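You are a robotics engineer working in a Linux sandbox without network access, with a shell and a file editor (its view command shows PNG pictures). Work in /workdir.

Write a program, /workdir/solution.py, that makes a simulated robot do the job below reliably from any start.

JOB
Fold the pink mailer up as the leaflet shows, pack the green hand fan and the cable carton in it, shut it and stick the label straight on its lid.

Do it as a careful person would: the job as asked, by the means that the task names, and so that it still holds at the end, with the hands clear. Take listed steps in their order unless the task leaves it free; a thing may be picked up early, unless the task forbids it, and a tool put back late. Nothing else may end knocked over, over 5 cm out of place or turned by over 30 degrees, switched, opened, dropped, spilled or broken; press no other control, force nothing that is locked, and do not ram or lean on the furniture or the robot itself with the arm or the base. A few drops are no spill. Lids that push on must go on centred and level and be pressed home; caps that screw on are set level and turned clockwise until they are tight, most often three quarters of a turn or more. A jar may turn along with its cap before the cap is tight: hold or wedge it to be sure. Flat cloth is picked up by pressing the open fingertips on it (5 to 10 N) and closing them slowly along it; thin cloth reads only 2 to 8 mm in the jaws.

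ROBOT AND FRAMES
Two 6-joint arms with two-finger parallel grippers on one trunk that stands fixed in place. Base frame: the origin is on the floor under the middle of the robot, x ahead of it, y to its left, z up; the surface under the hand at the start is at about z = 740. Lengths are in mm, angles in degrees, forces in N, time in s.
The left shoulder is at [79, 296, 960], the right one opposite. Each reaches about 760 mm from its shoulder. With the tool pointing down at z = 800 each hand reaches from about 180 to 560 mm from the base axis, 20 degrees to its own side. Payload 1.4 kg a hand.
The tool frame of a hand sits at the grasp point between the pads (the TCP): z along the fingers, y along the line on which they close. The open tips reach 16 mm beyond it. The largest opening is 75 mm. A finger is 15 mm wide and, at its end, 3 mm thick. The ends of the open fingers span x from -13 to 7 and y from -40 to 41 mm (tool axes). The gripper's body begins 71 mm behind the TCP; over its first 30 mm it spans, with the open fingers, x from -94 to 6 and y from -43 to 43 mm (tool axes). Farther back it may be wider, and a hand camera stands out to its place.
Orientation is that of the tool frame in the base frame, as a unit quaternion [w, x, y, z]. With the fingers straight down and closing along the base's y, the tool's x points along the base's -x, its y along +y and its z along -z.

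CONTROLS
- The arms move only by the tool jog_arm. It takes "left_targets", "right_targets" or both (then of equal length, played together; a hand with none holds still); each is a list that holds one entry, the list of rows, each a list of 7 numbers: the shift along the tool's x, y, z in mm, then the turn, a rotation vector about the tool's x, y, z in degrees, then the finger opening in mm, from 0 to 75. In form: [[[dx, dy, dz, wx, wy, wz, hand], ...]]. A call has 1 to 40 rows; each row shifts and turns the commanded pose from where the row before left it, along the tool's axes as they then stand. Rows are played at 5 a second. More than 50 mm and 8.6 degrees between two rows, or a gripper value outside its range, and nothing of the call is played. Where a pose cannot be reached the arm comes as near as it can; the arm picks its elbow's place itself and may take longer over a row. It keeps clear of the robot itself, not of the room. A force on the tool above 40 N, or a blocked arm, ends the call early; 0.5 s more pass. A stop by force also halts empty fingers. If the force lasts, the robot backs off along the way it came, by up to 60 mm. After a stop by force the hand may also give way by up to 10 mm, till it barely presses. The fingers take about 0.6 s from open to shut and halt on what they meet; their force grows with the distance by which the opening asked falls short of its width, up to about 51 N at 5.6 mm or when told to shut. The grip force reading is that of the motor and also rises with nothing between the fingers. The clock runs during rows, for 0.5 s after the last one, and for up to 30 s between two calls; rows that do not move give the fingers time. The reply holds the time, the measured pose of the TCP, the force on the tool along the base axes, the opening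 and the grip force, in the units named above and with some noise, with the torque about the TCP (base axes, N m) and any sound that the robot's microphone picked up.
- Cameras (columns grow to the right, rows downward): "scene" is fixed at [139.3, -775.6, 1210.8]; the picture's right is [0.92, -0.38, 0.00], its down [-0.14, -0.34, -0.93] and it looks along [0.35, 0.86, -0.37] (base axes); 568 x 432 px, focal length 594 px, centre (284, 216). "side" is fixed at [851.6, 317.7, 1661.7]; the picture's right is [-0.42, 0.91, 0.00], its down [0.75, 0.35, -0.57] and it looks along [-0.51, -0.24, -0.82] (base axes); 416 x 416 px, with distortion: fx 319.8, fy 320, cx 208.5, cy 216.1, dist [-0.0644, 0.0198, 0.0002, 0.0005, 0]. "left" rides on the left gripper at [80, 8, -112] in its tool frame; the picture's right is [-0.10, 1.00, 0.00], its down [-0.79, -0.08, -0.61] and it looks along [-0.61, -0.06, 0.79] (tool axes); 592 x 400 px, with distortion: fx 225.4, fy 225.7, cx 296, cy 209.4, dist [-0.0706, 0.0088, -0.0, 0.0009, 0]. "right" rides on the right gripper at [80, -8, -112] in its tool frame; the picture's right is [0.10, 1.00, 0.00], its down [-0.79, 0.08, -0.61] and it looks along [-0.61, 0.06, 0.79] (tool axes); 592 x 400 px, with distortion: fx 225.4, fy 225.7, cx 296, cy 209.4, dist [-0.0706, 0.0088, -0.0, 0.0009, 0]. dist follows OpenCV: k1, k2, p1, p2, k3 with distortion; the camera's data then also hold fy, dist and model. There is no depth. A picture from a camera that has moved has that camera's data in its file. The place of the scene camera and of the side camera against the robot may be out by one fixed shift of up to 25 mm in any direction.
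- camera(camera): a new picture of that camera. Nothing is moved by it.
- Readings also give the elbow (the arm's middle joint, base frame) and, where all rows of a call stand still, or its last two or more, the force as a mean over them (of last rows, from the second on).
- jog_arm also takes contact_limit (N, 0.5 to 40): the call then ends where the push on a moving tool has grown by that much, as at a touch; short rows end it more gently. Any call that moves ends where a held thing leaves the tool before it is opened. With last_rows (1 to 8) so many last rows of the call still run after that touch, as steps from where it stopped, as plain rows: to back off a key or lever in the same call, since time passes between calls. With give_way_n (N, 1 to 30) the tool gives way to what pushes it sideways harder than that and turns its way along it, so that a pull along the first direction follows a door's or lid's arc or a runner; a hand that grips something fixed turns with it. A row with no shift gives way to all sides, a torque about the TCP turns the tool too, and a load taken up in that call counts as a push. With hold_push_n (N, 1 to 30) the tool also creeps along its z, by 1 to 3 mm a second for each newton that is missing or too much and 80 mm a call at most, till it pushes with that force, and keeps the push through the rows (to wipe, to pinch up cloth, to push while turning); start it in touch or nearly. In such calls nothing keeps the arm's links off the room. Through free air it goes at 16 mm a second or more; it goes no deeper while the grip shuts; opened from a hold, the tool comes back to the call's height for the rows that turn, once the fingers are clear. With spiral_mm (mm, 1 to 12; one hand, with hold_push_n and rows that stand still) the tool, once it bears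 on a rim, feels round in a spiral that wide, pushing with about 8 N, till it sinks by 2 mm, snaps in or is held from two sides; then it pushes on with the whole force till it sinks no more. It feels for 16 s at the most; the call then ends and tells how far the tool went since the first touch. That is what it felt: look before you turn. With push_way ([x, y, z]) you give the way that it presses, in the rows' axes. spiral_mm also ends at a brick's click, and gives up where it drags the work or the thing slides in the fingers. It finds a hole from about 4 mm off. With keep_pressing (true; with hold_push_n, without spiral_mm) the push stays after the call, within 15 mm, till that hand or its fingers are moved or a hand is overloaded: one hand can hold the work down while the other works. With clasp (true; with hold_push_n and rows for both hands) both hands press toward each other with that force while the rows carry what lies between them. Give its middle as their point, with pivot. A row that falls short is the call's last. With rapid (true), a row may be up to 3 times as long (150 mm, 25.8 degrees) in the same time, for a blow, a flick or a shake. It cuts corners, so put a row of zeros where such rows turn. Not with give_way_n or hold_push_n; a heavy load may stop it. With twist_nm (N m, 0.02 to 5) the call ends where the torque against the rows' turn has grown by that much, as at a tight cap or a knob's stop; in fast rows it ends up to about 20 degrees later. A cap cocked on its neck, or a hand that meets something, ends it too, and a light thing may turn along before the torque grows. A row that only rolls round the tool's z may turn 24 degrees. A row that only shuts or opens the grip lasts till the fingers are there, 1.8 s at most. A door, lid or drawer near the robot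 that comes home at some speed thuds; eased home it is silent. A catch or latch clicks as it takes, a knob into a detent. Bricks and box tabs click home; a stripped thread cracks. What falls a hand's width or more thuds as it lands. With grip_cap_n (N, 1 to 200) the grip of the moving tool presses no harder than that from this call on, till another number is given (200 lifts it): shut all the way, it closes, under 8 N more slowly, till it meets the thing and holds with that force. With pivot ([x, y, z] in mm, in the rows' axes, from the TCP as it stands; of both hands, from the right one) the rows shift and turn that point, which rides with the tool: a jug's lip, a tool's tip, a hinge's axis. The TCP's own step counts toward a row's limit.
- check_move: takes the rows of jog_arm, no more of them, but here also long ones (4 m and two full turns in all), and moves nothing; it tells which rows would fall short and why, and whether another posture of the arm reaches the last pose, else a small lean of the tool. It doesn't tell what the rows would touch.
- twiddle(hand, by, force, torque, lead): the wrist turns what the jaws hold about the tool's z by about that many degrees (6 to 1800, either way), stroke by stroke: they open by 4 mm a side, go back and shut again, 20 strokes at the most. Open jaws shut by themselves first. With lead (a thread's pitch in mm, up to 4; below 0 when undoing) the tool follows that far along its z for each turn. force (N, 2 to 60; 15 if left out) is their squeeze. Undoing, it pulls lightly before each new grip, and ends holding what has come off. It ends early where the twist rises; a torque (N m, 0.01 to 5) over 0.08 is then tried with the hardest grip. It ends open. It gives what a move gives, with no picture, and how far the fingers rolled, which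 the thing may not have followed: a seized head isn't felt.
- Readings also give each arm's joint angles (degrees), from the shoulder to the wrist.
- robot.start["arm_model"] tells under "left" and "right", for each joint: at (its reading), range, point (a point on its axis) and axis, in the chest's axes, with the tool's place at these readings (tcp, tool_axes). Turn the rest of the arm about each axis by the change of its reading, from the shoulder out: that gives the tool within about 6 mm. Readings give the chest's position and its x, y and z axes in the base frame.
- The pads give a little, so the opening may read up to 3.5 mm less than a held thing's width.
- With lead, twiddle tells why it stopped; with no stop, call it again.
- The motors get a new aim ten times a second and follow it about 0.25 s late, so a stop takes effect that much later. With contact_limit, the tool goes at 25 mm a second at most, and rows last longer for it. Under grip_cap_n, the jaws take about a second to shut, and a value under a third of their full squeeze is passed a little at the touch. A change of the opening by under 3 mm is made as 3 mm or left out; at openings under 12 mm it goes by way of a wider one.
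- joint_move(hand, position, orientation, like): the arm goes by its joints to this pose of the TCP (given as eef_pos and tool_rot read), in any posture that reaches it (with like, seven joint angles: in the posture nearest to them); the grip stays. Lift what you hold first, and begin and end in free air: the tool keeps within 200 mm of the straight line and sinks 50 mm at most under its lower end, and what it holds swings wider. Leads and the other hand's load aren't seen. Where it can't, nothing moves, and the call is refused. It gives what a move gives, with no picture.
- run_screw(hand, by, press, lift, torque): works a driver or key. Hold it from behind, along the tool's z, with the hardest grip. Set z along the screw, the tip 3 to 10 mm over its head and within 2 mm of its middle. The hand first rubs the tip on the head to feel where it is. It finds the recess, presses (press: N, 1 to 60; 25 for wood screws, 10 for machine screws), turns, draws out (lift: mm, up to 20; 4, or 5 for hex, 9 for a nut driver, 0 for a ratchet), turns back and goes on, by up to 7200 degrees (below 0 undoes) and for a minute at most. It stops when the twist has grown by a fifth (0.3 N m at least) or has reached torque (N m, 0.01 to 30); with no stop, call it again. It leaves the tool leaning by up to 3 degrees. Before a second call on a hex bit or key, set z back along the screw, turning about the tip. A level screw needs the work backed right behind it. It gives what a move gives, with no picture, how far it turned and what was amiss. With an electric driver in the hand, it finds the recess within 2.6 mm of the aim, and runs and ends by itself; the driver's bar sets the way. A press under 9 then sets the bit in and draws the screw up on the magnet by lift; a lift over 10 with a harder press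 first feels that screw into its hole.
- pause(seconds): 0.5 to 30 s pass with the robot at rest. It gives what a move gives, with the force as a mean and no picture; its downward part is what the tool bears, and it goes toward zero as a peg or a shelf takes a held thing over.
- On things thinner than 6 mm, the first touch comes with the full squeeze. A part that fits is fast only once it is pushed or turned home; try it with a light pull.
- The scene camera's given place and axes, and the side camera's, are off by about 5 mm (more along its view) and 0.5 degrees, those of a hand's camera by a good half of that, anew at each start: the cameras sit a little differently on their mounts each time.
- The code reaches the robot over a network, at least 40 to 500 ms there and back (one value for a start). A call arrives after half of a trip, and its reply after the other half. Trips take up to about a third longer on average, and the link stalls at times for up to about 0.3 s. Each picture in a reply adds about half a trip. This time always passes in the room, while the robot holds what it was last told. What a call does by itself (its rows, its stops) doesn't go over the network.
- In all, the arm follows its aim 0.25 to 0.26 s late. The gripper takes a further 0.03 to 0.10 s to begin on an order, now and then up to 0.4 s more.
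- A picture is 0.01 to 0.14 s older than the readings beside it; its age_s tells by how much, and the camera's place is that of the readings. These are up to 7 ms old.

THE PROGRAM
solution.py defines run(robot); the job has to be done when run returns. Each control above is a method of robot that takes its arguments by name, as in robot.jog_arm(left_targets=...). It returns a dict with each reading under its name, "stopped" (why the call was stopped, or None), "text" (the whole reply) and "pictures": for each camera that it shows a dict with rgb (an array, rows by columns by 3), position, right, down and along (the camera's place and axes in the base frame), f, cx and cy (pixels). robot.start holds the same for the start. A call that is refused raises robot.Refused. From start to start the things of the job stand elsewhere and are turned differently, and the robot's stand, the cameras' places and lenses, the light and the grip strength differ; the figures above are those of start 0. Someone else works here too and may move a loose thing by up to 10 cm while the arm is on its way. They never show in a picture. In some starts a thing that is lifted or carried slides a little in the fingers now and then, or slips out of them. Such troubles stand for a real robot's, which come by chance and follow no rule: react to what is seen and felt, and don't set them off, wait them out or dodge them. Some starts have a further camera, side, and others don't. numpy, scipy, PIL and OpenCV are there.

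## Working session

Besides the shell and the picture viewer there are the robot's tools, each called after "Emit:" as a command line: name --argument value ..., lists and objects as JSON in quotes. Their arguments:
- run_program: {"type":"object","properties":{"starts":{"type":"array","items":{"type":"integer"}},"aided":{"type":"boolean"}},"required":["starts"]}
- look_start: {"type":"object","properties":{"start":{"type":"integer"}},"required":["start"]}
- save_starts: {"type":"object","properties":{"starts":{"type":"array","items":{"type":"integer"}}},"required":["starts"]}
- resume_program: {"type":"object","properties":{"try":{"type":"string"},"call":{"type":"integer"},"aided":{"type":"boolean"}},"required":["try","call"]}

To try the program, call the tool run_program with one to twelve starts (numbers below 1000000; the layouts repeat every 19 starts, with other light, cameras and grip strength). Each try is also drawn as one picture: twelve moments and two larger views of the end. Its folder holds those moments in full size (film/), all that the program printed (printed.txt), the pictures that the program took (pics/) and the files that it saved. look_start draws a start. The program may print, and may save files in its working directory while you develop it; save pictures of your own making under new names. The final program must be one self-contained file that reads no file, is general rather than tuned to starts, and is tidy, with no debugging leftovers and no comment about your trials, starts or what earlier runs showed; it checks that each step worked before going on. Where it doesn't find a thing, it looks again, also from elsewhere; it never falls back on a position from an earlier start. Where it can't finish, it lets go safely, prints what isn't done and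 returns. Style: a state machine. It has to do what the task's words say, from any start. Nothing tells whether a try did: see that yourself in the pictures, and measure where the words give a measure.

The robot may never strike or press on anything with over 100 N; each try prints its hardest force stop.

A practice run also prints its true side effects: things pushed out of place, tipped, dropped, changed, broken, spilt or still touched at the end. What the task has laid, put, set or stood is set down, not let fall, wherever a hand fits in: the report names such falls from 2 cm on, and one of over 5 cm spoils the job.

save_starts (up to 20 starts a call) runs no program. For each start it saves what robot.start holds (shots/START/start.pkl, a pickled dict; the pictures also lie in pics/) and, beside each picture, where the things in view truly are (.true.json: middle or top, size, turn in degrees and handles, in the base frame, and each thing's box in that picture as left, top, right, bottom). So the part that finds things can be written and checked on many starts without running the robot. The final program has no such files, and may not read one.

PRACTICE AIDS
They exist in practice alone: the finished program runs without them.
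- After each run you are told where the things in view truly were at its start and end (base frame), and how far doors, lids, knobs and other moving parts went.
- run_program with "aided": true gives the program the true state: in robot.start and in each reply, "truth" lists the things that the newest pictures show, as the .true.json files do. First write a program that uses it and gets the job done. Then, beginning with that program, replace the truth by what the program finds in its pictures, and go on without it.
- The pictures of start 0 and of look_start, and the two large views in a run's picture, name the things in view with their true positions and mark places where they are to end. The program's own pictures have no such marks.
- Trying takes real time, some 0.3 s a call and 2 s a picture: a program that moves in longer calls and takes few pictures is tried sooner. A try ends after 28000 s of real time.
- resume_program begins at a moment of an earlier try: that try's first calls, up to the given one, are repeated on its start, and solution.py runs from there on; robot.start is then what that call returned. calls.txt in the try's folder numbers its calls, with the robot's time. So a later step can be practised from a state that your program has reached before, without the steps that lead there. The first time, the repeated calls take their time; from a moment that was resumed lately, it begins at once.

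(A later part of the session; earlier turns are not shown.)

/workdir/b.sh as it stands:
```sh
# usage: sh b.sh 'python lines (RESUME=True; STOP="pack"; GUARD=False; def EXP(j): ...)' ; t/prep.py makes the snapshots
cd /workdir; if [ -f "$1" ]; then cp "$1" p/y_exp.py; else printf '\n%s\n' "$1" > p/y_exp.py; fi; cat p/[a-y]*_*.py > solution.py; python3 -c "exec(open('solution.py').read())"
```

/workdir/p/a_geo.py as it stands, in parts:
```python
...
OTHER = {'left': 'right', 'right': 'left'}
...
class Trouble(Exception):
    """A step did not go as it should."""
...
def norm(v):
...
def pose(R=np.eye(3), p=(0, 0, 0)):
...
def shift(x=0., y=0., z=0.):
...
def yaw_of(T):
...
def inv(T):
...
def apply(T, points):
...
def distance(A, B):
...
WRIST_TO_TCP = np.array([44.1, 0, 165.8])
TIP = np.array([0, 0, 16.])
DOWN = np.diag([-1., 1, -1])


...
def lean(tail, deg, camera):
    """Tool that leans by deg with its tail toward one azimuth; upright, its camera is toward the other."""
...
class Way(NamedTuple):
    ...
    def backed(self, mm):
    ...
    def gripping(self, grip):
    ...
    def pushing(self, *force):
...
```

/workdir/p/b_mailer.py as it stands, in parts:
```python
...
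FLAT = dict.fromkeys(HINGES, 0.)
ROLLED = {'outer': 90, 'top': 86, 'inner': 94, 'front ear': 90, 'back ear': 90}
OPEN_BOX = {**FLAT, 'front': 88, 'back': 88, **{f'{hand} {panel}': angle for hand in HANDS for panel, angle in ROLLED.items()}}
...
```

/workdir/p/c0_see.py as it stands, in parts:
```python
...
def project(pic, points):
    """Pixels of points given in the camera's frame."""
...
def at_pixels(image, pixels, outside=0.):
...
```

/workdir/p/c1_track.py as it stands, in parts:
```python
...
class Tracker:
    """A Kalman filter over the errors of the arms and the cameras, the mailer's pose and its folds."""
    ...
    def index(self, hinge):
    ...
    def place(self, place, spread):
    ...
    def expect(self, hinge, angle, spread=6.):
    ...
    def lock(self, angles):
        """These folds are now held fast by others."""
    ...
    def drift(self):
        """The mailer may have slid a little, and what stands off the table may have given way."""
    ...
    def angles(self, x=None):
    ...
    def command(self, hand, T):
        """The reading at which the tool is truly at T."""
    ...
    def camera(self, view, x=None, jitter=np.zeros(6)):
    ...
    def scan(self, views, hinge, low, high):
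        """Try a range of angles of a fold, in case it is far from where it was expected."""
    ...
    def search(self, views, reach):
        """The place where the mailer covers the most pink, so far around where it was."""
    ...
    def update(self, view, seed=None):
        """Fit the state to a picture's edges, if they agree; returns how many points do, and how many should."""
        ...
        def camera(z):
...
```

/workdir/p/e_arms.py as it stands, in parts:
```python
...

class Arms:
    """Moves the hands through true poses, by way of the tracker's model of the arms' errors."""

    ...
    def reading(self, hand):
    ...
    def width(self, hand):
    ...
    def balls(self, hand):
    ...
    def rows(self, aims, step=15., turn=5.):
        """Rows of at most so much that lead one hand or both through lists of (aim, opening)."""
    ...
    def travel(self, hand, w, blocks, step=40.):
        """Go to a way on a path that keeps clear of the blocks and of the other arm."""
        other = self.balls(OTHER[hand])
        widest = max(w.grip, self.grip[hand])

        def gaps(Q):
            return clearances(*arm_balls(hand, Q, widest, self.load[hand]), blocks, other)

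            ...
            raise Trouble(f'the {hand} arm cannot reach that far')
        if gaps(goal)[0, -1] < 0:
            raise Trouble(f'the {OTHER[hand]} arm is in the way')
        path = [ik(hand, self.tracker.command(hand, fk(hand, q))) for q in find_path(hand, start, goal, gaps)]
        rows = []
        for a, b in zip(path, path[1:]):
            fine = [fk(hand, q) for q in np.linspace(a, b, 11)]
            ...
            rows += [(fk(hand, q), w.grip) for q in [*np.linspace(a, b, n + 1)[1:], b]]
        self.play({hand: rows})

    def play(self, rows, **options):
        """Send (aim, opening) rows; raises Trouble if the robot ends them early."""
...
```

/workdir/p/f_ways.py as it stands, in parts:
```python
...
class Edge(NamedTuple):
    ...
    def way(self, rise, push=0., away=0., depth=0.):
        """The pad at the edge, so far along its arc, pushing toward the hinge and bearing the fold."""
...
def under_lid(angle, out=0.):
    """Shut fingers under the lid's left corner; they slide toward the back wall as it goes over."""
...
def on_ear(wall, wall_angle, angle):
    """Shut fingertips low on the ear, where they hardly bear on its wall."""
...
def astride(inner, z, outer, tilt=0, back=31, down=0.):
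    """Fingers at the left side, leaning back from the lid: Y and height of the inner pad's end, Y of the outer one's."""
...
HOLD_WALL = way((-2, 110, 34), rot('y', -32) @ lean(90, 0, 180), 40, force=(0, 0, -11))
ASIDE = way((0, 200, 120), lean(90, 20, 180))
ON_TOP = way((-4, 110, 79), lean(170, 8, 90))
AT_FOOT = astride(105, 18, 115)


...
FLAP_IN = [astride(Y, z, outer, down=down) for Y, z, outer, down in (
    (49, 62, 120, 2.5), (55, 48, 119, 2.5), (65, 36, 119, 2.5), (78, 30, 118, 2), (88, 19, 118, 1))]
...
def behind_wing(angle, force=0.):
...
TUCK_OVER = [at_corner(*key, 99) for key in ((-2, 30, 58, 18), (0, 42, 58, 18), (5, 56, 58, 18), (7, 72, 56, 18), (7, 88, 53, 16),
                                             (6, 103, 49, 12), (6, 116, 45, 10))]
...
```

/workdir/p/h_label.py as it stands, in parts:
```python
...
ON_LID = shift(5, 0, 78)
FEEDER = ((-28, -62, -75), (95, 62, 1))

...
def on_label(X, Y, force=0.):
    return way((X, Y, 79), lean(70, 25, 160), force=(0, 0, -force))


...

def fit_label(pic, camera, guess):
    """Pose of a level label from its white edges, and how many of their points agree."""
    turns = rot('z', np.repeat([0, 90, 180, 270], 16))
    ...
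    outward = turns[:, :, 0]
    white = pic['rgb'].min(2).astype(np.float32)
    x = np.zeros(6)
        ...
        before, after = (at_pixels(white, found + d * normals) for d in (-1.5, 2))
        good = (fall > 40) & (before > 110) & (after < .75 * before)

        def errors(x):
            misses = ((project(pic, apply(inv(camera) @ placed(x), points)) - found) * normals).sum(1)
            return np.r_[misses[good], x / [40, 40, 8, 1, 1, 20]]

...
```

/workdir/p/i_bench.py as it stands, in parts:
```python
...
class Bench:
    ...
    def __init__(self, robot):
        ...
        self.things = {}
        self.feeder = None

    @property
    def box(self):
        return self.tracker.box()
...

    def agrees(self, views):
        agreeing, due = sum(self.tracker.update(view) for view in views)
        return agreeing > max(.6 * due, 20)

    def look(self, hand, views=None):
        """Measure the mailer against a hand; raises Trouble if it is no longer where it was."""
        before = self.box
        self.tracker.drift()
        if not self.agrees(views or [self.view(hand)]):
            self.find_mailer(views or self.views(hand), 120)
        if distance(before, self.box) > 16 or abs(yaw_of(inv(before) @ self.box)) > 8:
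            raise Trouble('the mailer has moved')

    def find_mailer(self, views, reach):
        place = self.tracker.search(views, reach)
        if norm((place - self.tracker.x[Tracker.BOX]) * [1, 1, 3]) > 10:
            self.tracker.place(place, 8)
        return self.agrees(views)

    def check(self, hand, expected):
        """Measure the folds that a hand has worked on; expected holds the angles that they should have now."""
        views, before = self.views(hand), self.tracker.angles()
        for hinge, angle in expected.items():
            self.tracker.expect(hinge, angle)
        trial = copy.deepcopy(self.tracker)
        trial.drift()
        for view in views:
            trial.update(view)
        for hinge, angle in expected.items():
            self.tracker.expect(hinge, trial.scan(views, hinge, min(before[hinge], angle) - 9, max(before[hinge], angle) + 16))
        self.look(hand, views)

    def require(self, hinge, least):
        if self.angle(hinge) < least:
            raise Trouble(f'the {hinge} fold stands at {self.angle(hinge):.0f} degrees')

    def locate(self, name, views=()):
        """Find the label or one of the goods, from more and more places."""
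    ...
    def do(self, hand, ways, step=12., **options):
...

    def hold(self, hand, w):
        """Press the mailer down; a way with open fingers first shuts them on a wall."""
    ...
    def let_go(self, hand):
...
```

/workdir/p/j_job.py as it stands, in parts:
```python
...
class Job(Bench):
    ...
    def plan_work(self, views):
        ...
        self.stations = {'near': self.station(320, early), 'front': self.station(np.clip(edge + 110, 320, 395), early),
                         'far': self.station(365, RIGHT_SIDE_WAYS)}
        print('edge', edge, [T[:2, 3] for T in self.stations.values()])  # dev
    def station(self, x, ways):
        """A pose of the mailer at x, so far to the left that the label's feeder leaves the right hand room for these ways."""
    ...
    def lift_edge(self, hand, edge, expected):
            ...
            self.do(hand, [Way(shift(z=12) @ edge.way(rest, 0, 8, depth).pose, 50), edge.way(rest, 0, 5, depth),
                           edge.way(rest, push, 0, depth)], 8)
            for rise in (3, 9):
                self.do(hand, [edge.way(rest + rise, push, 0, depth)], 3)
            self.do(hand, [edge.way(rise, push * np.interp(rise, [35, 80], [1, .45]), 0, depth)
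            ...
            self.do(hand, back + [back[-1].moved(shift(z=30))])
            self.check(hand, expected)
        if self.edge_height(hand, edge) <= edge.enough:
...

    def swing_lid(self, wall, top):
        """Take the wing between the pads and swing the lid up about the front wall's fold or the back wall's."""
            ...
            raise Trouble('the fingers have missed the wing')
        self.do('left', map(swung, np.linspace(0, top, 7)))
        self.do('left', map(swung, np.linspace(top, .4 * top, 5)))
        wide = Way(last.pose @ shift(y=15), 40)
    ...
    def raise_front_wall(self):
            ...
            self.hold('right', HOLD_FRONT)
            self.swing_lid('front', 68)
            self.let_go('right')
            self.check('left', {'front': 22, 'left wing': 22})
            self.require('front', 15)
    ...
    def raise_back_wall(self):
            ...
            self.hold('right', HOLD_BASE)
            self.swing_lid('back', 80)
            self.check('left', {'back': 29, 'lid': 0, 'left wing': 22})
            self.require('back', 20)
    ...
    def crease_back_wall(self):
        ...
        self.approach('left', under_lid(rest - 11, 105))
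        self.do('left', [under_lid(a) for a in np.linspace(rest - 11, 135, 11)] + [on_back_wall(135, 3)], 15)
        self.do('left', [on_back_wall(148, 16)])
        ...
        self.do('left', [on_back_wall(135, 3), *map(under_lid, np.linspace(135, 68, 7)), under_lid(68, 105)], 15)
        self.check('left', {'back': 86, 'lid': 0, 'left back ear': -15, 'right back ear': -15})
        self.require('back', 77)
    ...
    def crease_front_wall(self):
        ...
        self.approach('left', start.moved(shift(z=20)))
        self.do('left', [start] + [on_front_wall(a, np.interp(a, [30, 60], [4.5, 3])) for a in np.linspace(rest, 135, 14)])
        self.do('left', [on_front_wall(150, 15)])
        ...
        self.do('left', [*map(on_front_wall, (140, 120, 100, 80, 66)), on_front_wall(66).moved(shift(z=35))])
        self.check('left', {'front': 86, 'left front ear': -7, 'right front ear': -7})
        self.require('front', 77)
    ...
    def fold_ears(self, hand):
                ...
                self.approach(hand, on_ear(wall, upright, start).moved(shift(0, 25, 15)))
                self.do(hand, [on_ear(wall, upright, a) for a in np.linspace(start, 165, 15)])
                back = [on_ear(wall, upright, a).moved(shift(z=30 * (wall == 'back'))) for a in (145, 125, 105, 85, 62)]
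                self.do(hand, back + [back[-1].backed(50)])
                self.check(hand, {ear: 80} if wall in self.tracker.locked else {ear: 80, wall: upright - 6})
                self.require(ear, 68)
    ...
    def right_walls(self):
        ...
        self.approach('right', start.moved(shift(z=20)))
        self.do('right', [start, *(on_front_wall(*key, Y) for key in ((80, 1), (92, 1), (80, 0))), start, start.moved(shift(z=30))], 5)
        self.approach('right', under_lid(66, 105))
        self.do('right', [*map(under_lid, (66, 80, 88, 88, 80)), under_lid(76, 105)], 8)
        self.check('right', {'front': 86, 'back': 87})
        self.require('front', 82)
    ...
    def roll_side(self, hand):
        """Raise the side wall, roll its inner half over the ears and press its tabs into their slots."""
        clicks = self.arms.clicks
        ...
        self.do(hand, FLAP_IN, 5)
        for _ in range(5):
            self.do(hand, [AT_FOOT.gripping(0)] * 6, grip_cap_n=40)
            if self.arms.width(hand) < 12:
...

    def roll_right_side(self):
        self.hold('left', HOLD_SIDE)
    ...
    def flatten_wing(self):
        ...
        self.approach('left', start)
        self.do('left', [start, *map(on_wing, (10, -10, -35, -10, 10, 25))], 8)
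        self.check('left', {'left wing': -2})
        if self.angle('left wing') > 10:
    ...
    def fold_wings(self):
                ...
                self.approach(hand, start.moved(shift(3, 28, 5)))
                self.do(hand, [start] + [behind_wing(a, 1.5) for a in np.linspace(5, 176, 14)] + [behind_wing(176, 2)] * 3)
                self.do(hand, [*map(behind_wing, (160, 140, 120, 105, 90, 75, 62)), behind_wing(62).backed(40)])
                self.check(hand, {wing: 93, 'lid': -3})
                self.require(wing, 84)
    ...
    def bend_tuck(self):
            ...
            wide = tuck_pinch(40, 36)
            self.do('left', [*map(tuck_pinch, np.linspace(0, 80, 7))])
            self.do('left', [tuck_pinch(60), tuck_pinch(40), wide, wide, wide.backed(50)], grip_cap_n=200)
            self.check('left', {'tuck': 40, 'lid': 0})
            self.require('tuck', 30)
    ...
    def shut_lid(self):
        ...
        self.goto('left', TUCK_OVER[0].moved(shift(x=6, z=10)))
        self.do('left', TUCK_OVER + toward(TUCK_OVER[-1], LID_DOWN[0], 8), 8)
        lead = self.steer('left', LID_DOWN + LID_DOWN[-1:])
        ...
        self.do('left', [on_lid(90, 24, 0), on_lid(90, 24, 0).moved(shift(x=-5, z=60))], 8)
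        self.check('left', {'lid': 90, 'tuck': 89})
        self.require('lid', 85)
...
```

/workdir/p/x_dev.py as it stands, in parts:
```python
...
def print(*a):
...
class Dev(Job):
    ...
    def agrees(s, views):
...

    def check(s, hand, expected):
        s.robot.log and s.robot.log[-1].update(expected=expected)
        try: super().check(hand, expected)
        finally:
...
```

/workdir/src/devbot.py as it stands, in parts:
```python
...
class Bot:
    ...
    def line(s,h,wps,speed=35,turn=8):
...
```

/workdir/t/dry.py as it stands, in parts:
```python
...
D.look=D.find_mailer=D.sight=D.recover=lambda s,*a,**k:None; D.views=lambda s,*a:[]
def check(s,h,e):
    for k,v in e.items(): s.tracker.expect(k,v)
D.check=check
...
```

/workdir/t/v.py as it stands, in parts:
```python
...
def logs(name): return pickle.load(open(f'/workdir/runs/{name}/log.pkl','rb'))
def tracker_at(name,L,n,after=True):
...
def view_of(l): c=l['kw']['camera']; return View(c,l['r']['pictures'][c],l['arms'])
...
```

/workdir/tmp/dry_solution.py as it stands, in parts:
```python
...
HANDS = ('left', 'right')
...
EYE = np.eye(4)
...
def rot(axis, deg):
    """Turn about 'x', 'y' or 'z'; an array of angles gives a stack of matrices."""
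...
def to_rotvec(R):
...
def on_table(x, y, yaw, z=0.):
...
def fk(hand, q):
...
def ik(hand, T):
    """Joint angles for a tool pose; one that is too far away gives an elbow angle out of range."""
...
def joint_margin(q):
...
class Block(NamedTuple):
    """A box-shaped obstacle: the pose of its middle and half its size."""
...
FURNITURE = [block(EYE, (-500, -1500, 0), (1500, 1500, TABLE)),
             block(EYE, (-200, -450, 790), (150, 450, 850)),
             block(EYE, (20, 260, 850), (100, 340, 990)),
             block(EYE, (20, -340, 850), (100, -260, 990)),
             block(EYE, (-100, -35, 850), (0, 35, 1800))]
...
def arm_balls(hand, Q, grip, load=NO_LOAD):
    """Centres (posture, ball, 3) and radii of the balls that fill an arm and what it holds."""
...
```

View /workdir/tmp/a.png

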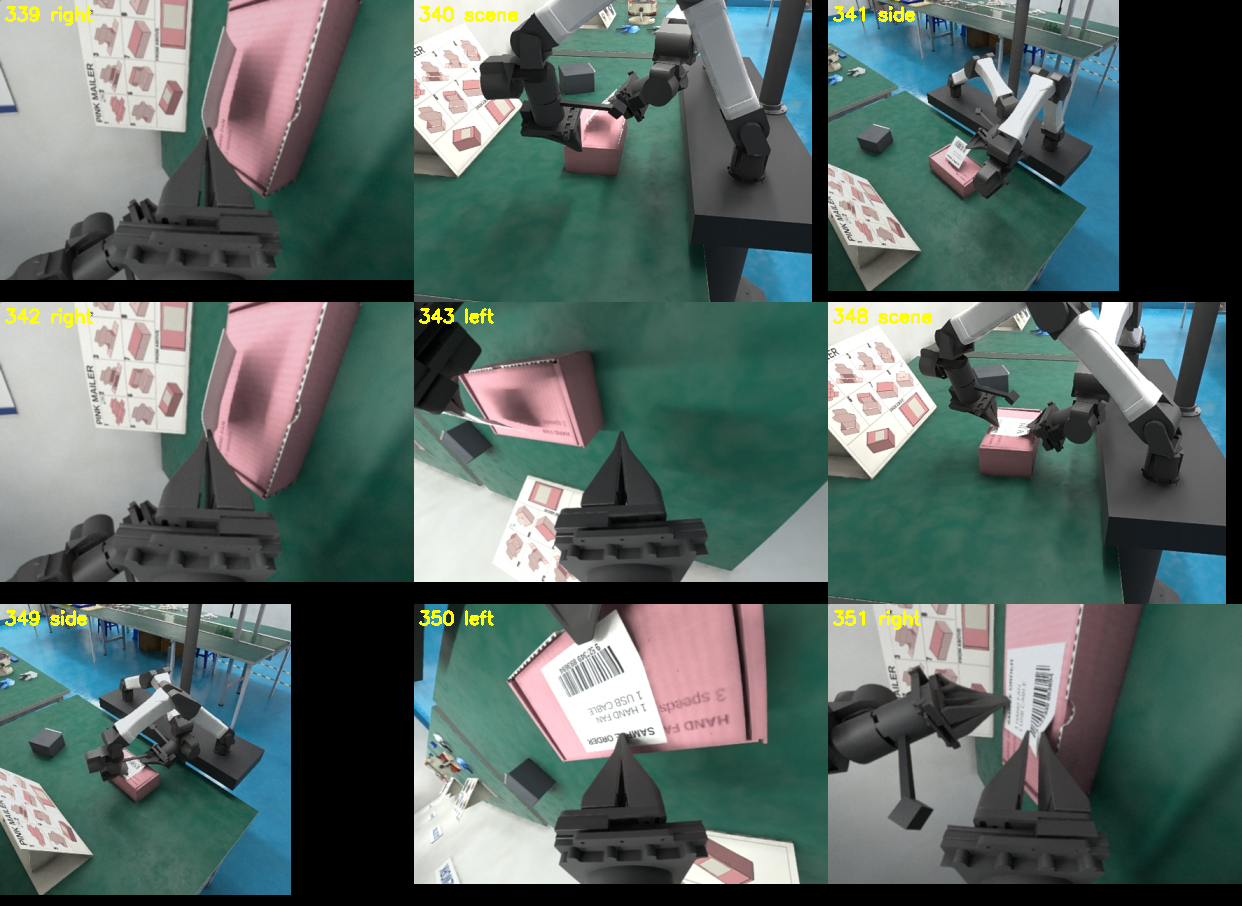

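```bash
cd /workdir; cp -r p tmp/p_092; python3 - <<'E'
def sub(p,a,b,n=1):
    s=open(p).read(); assert s.count(a)>=1,(p,a); assert n!=1 or s.count(a)==1,(p,a,s.count(a)); open(p,'w').write(s.replace(a,b))
B,J,W,AR,H='p/i_bench.py','p/j_job.py','p/f_ways.py','p/e_arms.py','p/h_label.py'
# arms
sub(AR,'''        other = self.balls(OTHER[hand])
''','''        centres, radii = self.balls(OTHER[hand])
''')
sub(AR,"blocks, other)","blocks, (centres, radii + ARM_GUARD))")
sub(AR,"if gaps(goal)[0, -1] < 0:","if gaps(goal)[0, -1] < -ARM_GUARD:")
sub(AR,"        self.play({hand: rows})\n","        self.play({hand: rows + rows[-1:]})\n")
sub(AR,"class Arms:","ARM_GUARD = 25.\n\n\nclass Arms:")
# bench
sub(B,'''        self.feeder = None

''','''        self.feeder = None
        self.expected = {}

''')
a='''    def agrees(self, views):'''; s=open(B).read(); i=s.index(a); k=s.index("    def require(")
s=s[:i]+'''    def agrees(self, views):
        agreeing, due = sum(self.tracker.update(view) for view in views)
        return agreeing > max(.6 * due, 20)

    def look(self, hand, views=None):
        """Measure the mailer against a hand; raises Trouble if it is no longer where it was."""
        before = self.box
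        self.tracker.drift()
        if not self.agrees(views or [self.view(hand)]):
            self.find_mailer(views or self.views(hand), 120)
        if distance(before, self.box) > 16 or abs(yaw_of(inv(before) @ self.box)) > 8:
            raise Trouble('the mailer has moved')

    def find_mailer(self, views, reach):
        """Fit the mailer where it was, or where it covers the most pink if its edges agree better there."""
        tracker, moved = self.tracker, copy.deepcopy(self.tracker)
        moved.place(moved.search(views, reach), 8)
        here, there = (sum(t.update(view) for view in views)[0] for t in (tracker, moved))
        print('  find', here, there, moved.x[Tracker.BOX] - tracker.x[Tracker.BOX])  # dev
        if there > 1.1 * here:
            tracker.x, tracker.P = moved.x, moved.P

    def check(self, hand):
        """Measure the folds that have been worked on, which may be anywhere up to their expected angles."""
        views, before = self.views(hand), self.tracker.angles()
        for hinge, angle in self.expected.items():
            self.tracker.expect(hinge, angle)
        trial = copy.deepcopy(self.tracker)
        trial.drift()
        for view in views:
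            trial.update(view)
        for hinge, angle in self.expected.items():
            self.tracker.expect(hinge, trial.scan(views, hinge, min(before[hinge], angle) - 9, max(before[hinge], angle) + 16))
        self.look(hand, views)
        self.expected = {}

'''+s[k:]
open(B,'w').write(s)
sub(B,'''        if self.angle(hinge) < least:
''','''        if self.angle(hinge) < least:
            self.expected = {hinge: self.angle(hinge)}
''')
sub(B,'''    def hold(self, hand, w):''','''    def lag(self, hand):
        """How far the fingertips have stayed behind their command."""
        return norm(apply(self.arms.aim[hand], TIP) - apply(self.arms.reading(hand), TIP))

    def hold(self, hand, w):''')
# job: expectations come before the moves
sub(J,'''                           edge.way(rest, push, 0, depth)], 8)
''','''                           edge.way(rest, push, 0, depth)], 8)
            self.expected = expected
''')
sub(J,"self.check(hand, expected)","self.check(hand)")
sub(J,'''        self.do('left', map(swung, np.linspace(0, top, 7)))
''','''        self.expected = {wall: rest, 'left wing': 22}
        self.do('left', map(swung, np.linspace(0, top, 7)))
''')
sub(J,"def swing_lid(self, wall, top):","def swing_lid(self, wall, top, rest):")
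sub(J,"self.swing_lid('front', 68)","self.swing_lid('front', 68, 22)")
sub(J,"self.swing_lid('back', 80)\n","self.swing_lid('back', 80, 29)\n            self.expected['lid'] = 0\n")
sub(J,"self.check('left', {'front': 22, 'left wing': 22})","self.check('left')")
sub(J,"self.check('left', {'back': 29, 'lid': 0, 'left wing': 22})","self.check('left')")
import re
def move(check,before,hand="'left'"):
    s=open(J).read(); line=next(l for l in s.split('\n') if check in l); ind=line[:len(line)-len(line.lstrip())]
    exp=line.strip()[len(f'self.check({hand}, '):-1]; k=s.index(line); i=s.rindex(before,0,k); i=s.rindex('\n',0,i)+1
    s=s[:i]+f'{ind}self.expected = {exp}\n'+s[i:k]+f'{ind}self.check({hand})'+s[k+len(line):]; open(J,'w').write(s)
move("{'back': 86, 'lid': 0","self.do('left', [under_lid(a)")
move("{'front': 86, 'left front ear'","self.do('left', [start] + [on_front_wall")
move("{ear: 80} if","self.do(hand, [on_ear(wall, upright, a)","hand")
move("{'front': 86, 'back': 87}","self.do('right', [start, *(on_front","'right'")
move("{'left wing': -2}","self.do('left', [start, *map(on_wing")
move("{wing: 93, 'lid': -3}","self.do(hand, [start] + [behind_wing","hand")
move("{'tuck': 40, 'lid': 0}","self.do('left', [*map(tuck_pinch")
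move("{'lid': 90, 'tuck': 89}","self.do('left', TUCK_OVER + toward")
# wings
sub(J,'''                self.do(hand, [*map(behind_wing, (160, 140, 120, 105, 90, 75, 62)), behind_wing(62).backed(40)])
''','''                if self.lag(hand) > 22:
                    self.expected[wing] = 45
                self.do(hand, [*map(behind_wing, (160, 140, 120, 105, 90, 75, 62)), behind_wing(62).backed(40)])
                self.let_go(OTHER[hand])
''')
# rolling
s=open(J).read(); i=s.index("        for _ in range(5):\n            self.do(hand, [AT_FOOT"); k=s.index("    def roll_right_side")
s=s[:i]+'''        self.expected = {f'{hand} {panel}': angle for panel, angle in HALF_ROLLED.items()}
        for _ in range(5):
            self.do(hand, [AT_FOOT.gripping(30)] + [AT_FOOT.gripping(0)] * 6, grip_cap_n=40)
            if self.arms.width(hand) < 12:
                break
        else:
            raise Trouble(f'the {hand} side wall is jammed')
        self.do(hand, [AT_FOOT.gripping(13)] * 4 + [ON_TOP.pushing(0, 0, 0), ON_TOP])
        for _ in range(5):
            self.do(hand, [ON_TOP.gripping(0)] * 7)
            self.do(hand, [ON_TOP] * 4)
            if self.arms.clicks >= clicks + 2:
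                break
        self.do(hand, OFF_WALL, 10, grip_cap_n=200)
        if self.arms.clicks < clicks + 2:
            raise Trouble(f'the tabs of the {hand} side wall have not clicked')
        self.expected = {}
        self.tracker.lock({'front': 88, 'back': 88, **{f'{hand} {panel}': angle for panel, angle in ROLLED.items()}})

'''+s[k:]; open(J,'w').write(s)
sub(J,"press its tabs into their slots.","work its tabs into their slots.")
sub(W,'''ON_TOP = way((-4, 110, 79), lean(170, 8, 90))
AT_FOOT = astride(105, 18, 115)
''','''AT_FOOT = astride(105, 18, 115).moved(shift(x=10))
ON_TOP = way(apply(AT_FOOT.pose, PALM) - [0, 0, 5], AT_FOOT.pose[:3, :3], 13, PALM, (0, 0, -26))
OFF_WALL = [astride(95, 16, 125).moved(shift(x=8))] * 2 + [astride(95, 98, 125)]
''')
sub('p/a_geo.py',"TIP = np.array([0, 0, 16.])\n","TIP = np.array([0, 0, 16.])\nPALM = np.array([6, 0, -65.])\n")
sub('p/b_mailer.py',"ROLLED = {'outer': 90, 'top': 86, 'inner': 94,","HALF_ROLLED = {'outer': 50, 'top': 40, 'inner': 64}\nROLLED = {'outer': 90, 'top': 89, 'inner': 91,")
sub('p/x_dev.py',"def check(s, hand, expected):\n","def check(s, hand):\n        expected = s.expected\n")
sub('p/x_dev.py',"super().check(hand, expected)","super().check(hand)")
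sub('t/dry.py',"def check(s,h,e):\n    for k,v in e.items(): s.tracker.expect(k,v)","def check(s,h):\n    for k,v in s.expected.items(): s.tracker.expect(k,v)\nD.lag=lambda s,h:0")
E
sh b.sh ''; cd t; STOP= python3 dry.py 3 v | tail -22 | cut -c1-200; python3 v.py 092:15 382,383,386,398,410,411,412,413,414 3 .7 r; tail -5 ../runs/092_start15/dev.txt ../runs/092_start12/dev.txt
```

```text
#53 == crease_back_wall t=137 [320.  10.   0.] front=22 back=29 Lwin=22
#62 == crease_front_wall t=167 [320.  10.   0.] front=22 back=86 Lbe=-15 Lwin=22 Rbe=-15
ease [[15, 15], [15, 15], [15, 15]]
#75 == fold_right_ears t=199 [365.  80.   0.] front=86 back=86 Lfe=-7 Lbe=-15 Lwin=22 Rfe=-7 Rbe=-15
#85 == right_walls t=235 [365.  80.   0.] front=80 back=80 Lfe=-7 Lbe=-15 Lwin=22 Rfe=80 Rbe=80
#90 == roll_right_side t=262 [365.  80.   0.] front=86 back=87 Lfe=-7 Lbe=-15 Lwin=22 Rfe=80 Rbe=80
#105 == flatten_wing t=305 [365.  80.   0.] Lfe=-7 Lbe=-15 Lwin=22
#110 == fold_left_ears t=320 [365.  80.   0.] Lfe=-7 Lbe=-15
#116 == roll_left_side t=345 [365.  80.   0.] Lfe=80 Lbe=80
#131 == pack t=388 [365.  80.   0.]
#146 == fold_wings t=436 [365.  80.   0.]
#163 == bend_tuck t=499 [365.  80.   0.] Lwin=93 Rwin=93
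#169 == shut_lid t=521 [365.  80.   0.] tuck=40 Lwin=93 Rwin=93
#183 == peel_label t=546 [365.  80.   0.]
grip (38, -36) [365.   0.] 12
ease [[15, 15], [15, 15], [15, 15]]
peel_label: no free way for the left arm
#184 end [365.  80.   0.]
  
peel_label peel_label t=548 1 troubles
  edge 168.0 [array([320.,  10.]), array([320.,  10.]), array([365.,  80.])] park fan [510. 520.] 0 36.0372 park carton [330. 520.] 30 36.6832 grip (38, -36) [365.   0.] 12
   roll_side plate 7 lTraceback (most recent call last):
  File "/workdir/t/v.py", line 19, in <module>
    l=next(l for l in L if l['n']>=n and l['call']=='camera'); v=view_of(l); t=tracker_at(name,L,l['n'])
StopIteration
tail: option used in invalid context -- 5
```

```bash
cd /workdir/t; cat o22.py; python3 - <<'E'
from tool import *
h,a,b,grip,load,blocks,other=pickle.load(open('/workdir/tmp/fail3.pkl','rb')); blocks=[Block(*x) for x in blocks]
for q in (a,b):
    g=clearances(*arm_balls(h,q,grip,load),blocks,other)[0]; print(q,apply(fk(h,q),TIP),g.round())
class T: pass
import types
ar=Arms.__new__(Arms); ar.tracker=types.SimpleNamespace(command=lambda h,T:T)
for lane in (10,50,80,110):
  for h in HANDS:
    out=[]
    for w in (AT_FOOT,ON_TOP,FLAP_IN[-1],OFF_WALL[0],HOLD_WALL):
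        w=sided(h,w).moved(on_table(365,lane,0)); q=ik(h,ar.aim_for(h,w)); c,r=arm_balls(h,q,w.grip); g=[clearances(c[:,i:i+1],r[i:i+1],FURNITURE[1:]).min() for i in range(len(r))]
        out.append((round(min(g)),int(np.argmin(g)),round(joint_margin(q))))
    print(lane,h,out)
E
tail -n 3 ../runs/092_start15/dev.txt; tail -n 3 ../runs/092_start12/dev.txt;  python3 v.py 092:15 377,383,387,398,401,402,403,404 4 .55 r
```

```text
from data import *
import time
for f in sorted(glob.glob('/workdir/tmp/fail*.pkl')):
    h,a,b,grip,load_,bl,other=pickle.load(open(f,'rb')); bl=[Block(*x) for x in bl]
    gaps=lambda Q:clearances(*arm_balls(h,Q,grip,load_),bl,other)
    print(f,a,b,fk(h,a)[:3,3],fk(h,b)[:3,3],len(load_)); G=gaps(np.array([a,b]))
    print([[(i,round(v)) for i,v in enumerate(g) if v<18] for g in G])
    t=time.time()
    try: print(len(find_path(h,a,b,gaps)),time.time()-t)
    except Trouble as e: print(e,time.time()-t)
[ 53.6   1.2 131.2  24.8 102.7 -41.1] [299.7  90.  863.9] [107.  82. 137. 293. 168. 374. 112.  46. 109.  51.  50. 105. 118. 102. 129. 107. 103. 102. 122. 135. 119. 144. 124. 120. 120.  67.]
[  0.3  33.4 116.3  30.2  60.    0.3] [357.  207.6 767.5] [  8. 106. 152. 504. 339. 464.  43.  47.  18.   1.  42.  -5.  -4.  -6.   7.  -5.  -7.  -7. 201. 201. 192. 192. 204. 200. 197. 206.]
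10 left [(54, 57, 42), (9, 57, 38), (41, 57, 41), (52, 57, 41), (20, 57, 39)]
10 right [(54, 57, 45), (10, 58, 41), (41, 58, 44), (52, 57, 45), (21, 58, 42)]
50 left [(54, 57, 36), (7, 57, 32), (41, 57, 35), (52, 57, 35), (18, 57, 33)]
50 right [(54, 57, 53), (12, 58, 49), (41, 58, 52), (52, 57, 52), (23, 58, 50)]
80 left [(54, 57, 32), (5, 57, 29), (41, 57, 31), (52, 57, 32), (17, 57, 29)]
80 right [(54, 57, 59), (14, 58, 55), (42, 58, 59), (52, 57, 58), (24, 58, 56)]
110 left [(54, 57, 29), (4, 57, 26), (41, 57, 28), (52, 57, 29), (15, 57, 26)]
110 right [(54, 57, 65), (15, 58, 62), (42, 58, 64), (52, 57, 65), (25, 58, 63)]
#396 == press_label t=977 box[373.  17.   0.] err[-4.5 -4.9  0. ]?
#408 end box[373.  17.   0.] err[-5.1 -4.8  0.1]?
fan?[-3. -5. 24.] yaw179 tilt0 carton?[-3. 51. 44.] yaw0 tilt0 label[ 0. -2. 77.] yaw-90 tilt1
#414 recovered box[380.  67.  -1.] err[-35.9  74.6  11.5]?
#414 end box[380.  67.  -1.] err[-35.9  74.6  11.5]?
fan?[-0.  2. 24.] yaw-180 tilt4 carton?[ 1. 54. 40.] yaw-1 tilt4 label[-24.  76.  76.] yaw-79 tilt2
```

```bash
cd /workdir/t; python3 - <<'E'
from v import *
for name in ('092_start15','092_start12'):
    L=logs(name); print([(l['n'],l['kw']['camera'][:2]) for l in L if l['call']=='camera' and l['n']>(372 if name[-1]=='5' else 328)][:22])
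E
python3 v.py 092:15 377,387,405,406,407,408 3 .7 r; cp ../tmp/a.png ../tmp/b.png; grep -n -B1 -A3 "put " ../runs/092_start15/dev.txt | cut -c1-200 | tail -22
```

```text
[(375, 'ri'), (377, 'ri'), (383, 'ri'), (384, 'sc'), (385, 'si'), (386, 'le'), (387, 'ri'), (388, 'sc'), (389, 'si'), (390, 'ri'), (391, 'le'), (405, 'sc'), (406, 'si'), (407, 'ri'), (408, 'le')]
[(331, 'ri'), (333, 'ri'), (339, 'ri'), (340, 'sc'), (341, 'si'), (342, 'ri'), (343, 'le'), (348, 'sc'), (349, 'si'), (350, 'le'), (351, 'ri'), (356, 'sc'), (357, 'si'), (358, 'ri'), (359, 'le'), (361, 'sc'), (362, 'si'), (363, 'le'), (364, 'ri'), (369, 'sc'), (370, 'si'), (371, 'ri')]
8-sight carton 0.83 [ 2.  -0.5]
9:  put carton[ 23. 495.   9.] yaw-83 tilt0 [510.0, 385.0, 749.0]
10-sight carton 0.84 [3. 0.]
11-park fan [370. 440.] 0 3.82
12-sight fan 0.87 [ 1. -2.]
13:  put fan[-127.  536.   21.] yaw-84 tilt4 [366.0, 444.0, 761.0]
14-sight fan 0.76 [-4.  0.]
15-#48 == lift_wing t=94 box[ 427. -104.   -7.] err[-3.2 -4.  -0. ]
16-ease [[15, 15], [15, 15], [15, 15], [15, 15], [9, 15]]
--
51-sight fan 0.79 [-6.  -0.5]
52:  put fan[-3. -5. 24.] yaw178 tilt4 [368.0, 6.0, 764.0]
53-sight carton 0.67 [ 0. -2.]
54:  put carton[-1. 52. 40.] yaw0 tilt4 [370.0, 63.0, 780.0]
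55-#292 == fold_wings t=710 box[371.  11.   0.] err[-4.2 -5.3 -0.6]
56-  weak 299 ri66/99
57-  weak 304 sc197/202 si140/247 ri117/135
```

View /workdir/tmp/b.png

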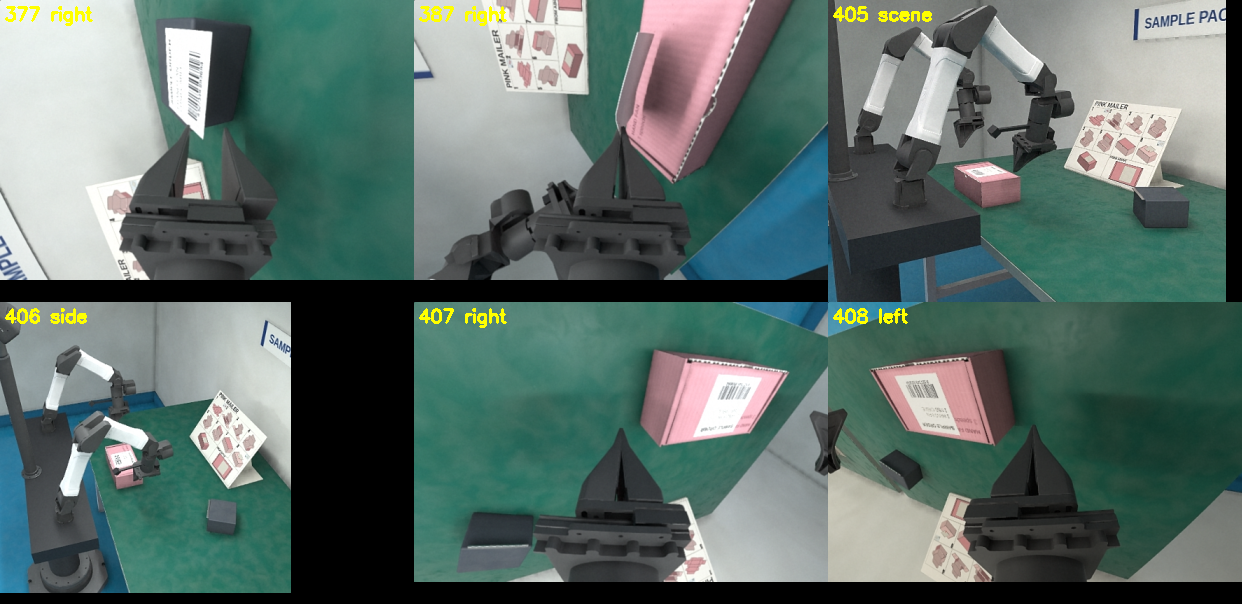

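```bash
cd /workdir; python3 - <<'E'
def sub(p,a,b,n=1):
    s=open(p).read(); assert s.count(a)>=1,(p,a); assert n!=1 or s.count(a)==1,(p,a,s.count(a)); open(p,'w').write(s.replace(a,b))
B,J,W,AR,H='p/i_bench.py','p/j_job.py','p/f_ways.py','p/e_arms.py','p/h_label.py'
sub(H,"def fit_label(pic, camera, guess):","def fit_label(pic, camera, guess, tilt=1.):")
sub(H,"Pose of a level label from its white edges, and how many of their points agree.","Pose of a label, level to within about tilt, from its white edges; and how many of their points agree.")
sub(H,"white = pic['rgb'].min(2).astype(np.float32)","white = 2.5 * pic['rgb'].min(2) - 1.5 * pic['rgb'].max(2)")
sub(H,"good = (fall > 40) & (before > 110) & (after < .75 * before)","good = (fall > 35) & (before > 80) & (after < .8 * before)")
sub(H,"[40, 40, 8, 1, 1, 20]","[40, 40, 8, tilt, tilt, 20]")
sub(H,"lean(70, 25, 160)","lean(70, 20, 100)")
sub(H,"FEEDER = ","LABEL_LOOKOUT = way((10, -25, 180), lean(90, 0, 90))\nFEEDER = ")
sub(AR,'''        widest = max(w.grip, self.grip[hand])
''','')
sub(AR,"arm_balls(hand, Q, widest,","arm_balls(hand, Q, w.grip,")
sub(AR,"        rows = []\n        for a, b in zip(path","        rows = [(self.aim[hand], w.grip)] * 2 * (w.grip < self.grip[hand] - 5)\n        for a, b in zip(path")
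sub(J,"'far': self.station(365,","'far': self.station(371,")
E
cd t; python3 - <<'E'
from v import *
for name,ns in (('092_start15',(377,407,408,405)),('092_start12',(333,350,351,359,358))):
    L=logs(name)
    for n in ns:
        l=next(l for l in L if l['n']==n); v=view_of(l); t=tracker_at(name,L,min(n,346) if name[-1]=='2' else n)
        g=l['job']['feeder'] if n in(377,333) else t.box()@ON_LID
        for d in (EYE,pose(rot('z',5),(6,-6,0))):
            T,a=fit_label(v.pic,t.camera(v),g@d); D=inv(g)@T; print(name,n,a,D[:3,3],to_rotvec(D[:3,:3]))
        w=2.5*v.pic['rgb'].min(2)-1.5*v.pic['rgb'].max(2); print('   whiteness',at_pixels(w,project(v.pic,apply(inv(t.camera(v))@g,[(0,40,0),(0,-40,0),(0,65,0),(0,-65,0)]))))
E
```

```text
Traceback (most recent call last):
  File "<stdin>", line 6, in <module>
KeyError: 'job'
```

```bash
cd /workdir/t; cat > o27.py <<'E'
from v import *
for name,ns in (('092_start15',(377,407,408,405)),('092_start12',(333,350,351))):
    L=logs(name); S=thaw_=pickle.load(open(f'/workdir/runs/{name}/snaps.pkl','rb')); fd=S[max(S)]['job']['feeder']
    for n in ns:
        l=next(l for l in L if l['n']==n); v=view_of(l); t=tracker_at(name,L,n)
        g=fd if n in(377,333) else t.box()@ON_LID
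        for d in (EYE,pose(rot('z',5),(6,-6,0))):
            T,a=fit_label(v.pic,t.camera(v),g@d); D=inv(g)@T; print(name,n,a,D[:3,3],to_rotvec(D[:3,:3]))
        w=2.5*v.pic['rgb'].min(2)-1.5*v.pic['rgb'].max(2); print('   whiteness',at_pixels(w,project(v.pic,apply(inv(t.camera(v))@g,[(0,46,0),(0,-46,0),(0,65,0),(0,-65,0)]))))
E
python3 o27.py
```

```text
092_start15 377 63 [-1.2  0.4 -0.3] [-0.1  0.1 -0.1]
092_start15 377 63 [-1.2  0.4 -0.3] [-0.1  0.1 -0.1]
   whiteness [254.1 254.8  19.7 -15.9]
092_start15 407 64 [-3.2 -4.6  1.6] [ 0.1 -1.1  0.2]
092_start15 407 62 [ -5.5 -23.   14.1] [-2.6 -1.8 -0.8]
   whiteness [252.3 254.9 108.9 104.1]
092_start15 408 64 [-3.3 -2.2 -0.1] [ 0.2 -1.2 -0.1]
092_start15 408 64 [-3.3 -2.2 -0.1] [ 0.2 -1.2 -0.1]
   whiteness [182.6 195.6  62.2  69.9]
092_start15 405 63 [-12.4 -25.3   6.7] [-0.  -1.1  0.5]
092_start15 405 63 [-12.5 -25.5   6.8] [ 0.  -1.1  0.5]
   whiteness [186.6 241.   81.9  94.2]
092_start12 333 61 [-1.1 -0.5  0.1] [-0.  -0.3  0. ]
092_start12 333 61 [-1.1 -0.5  0.1] [-0.  -0.3  0. ]
   whiteness [208.7 209.3  58.  -14. ]
092_start12 350 49 [-6.4 -4.8 -2.5] [ 1.1 -2.8  0.5]
092_start12 350 33 [ 3.9 -5.2 -2.9] [ 0.5 -2.7  0.2]
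   whiteness [134.1 255.   68.1 141.9]
092_start12 351 47 [-7.6 -2.8 -0.1] [-0.1 -2.  -0.5]
092_start12 351 47 [-7.6 -2.8 -0.1] [-0.1 -2.  -0.5]
   whiteness [179.4 198.3  55.9  98.8]
```

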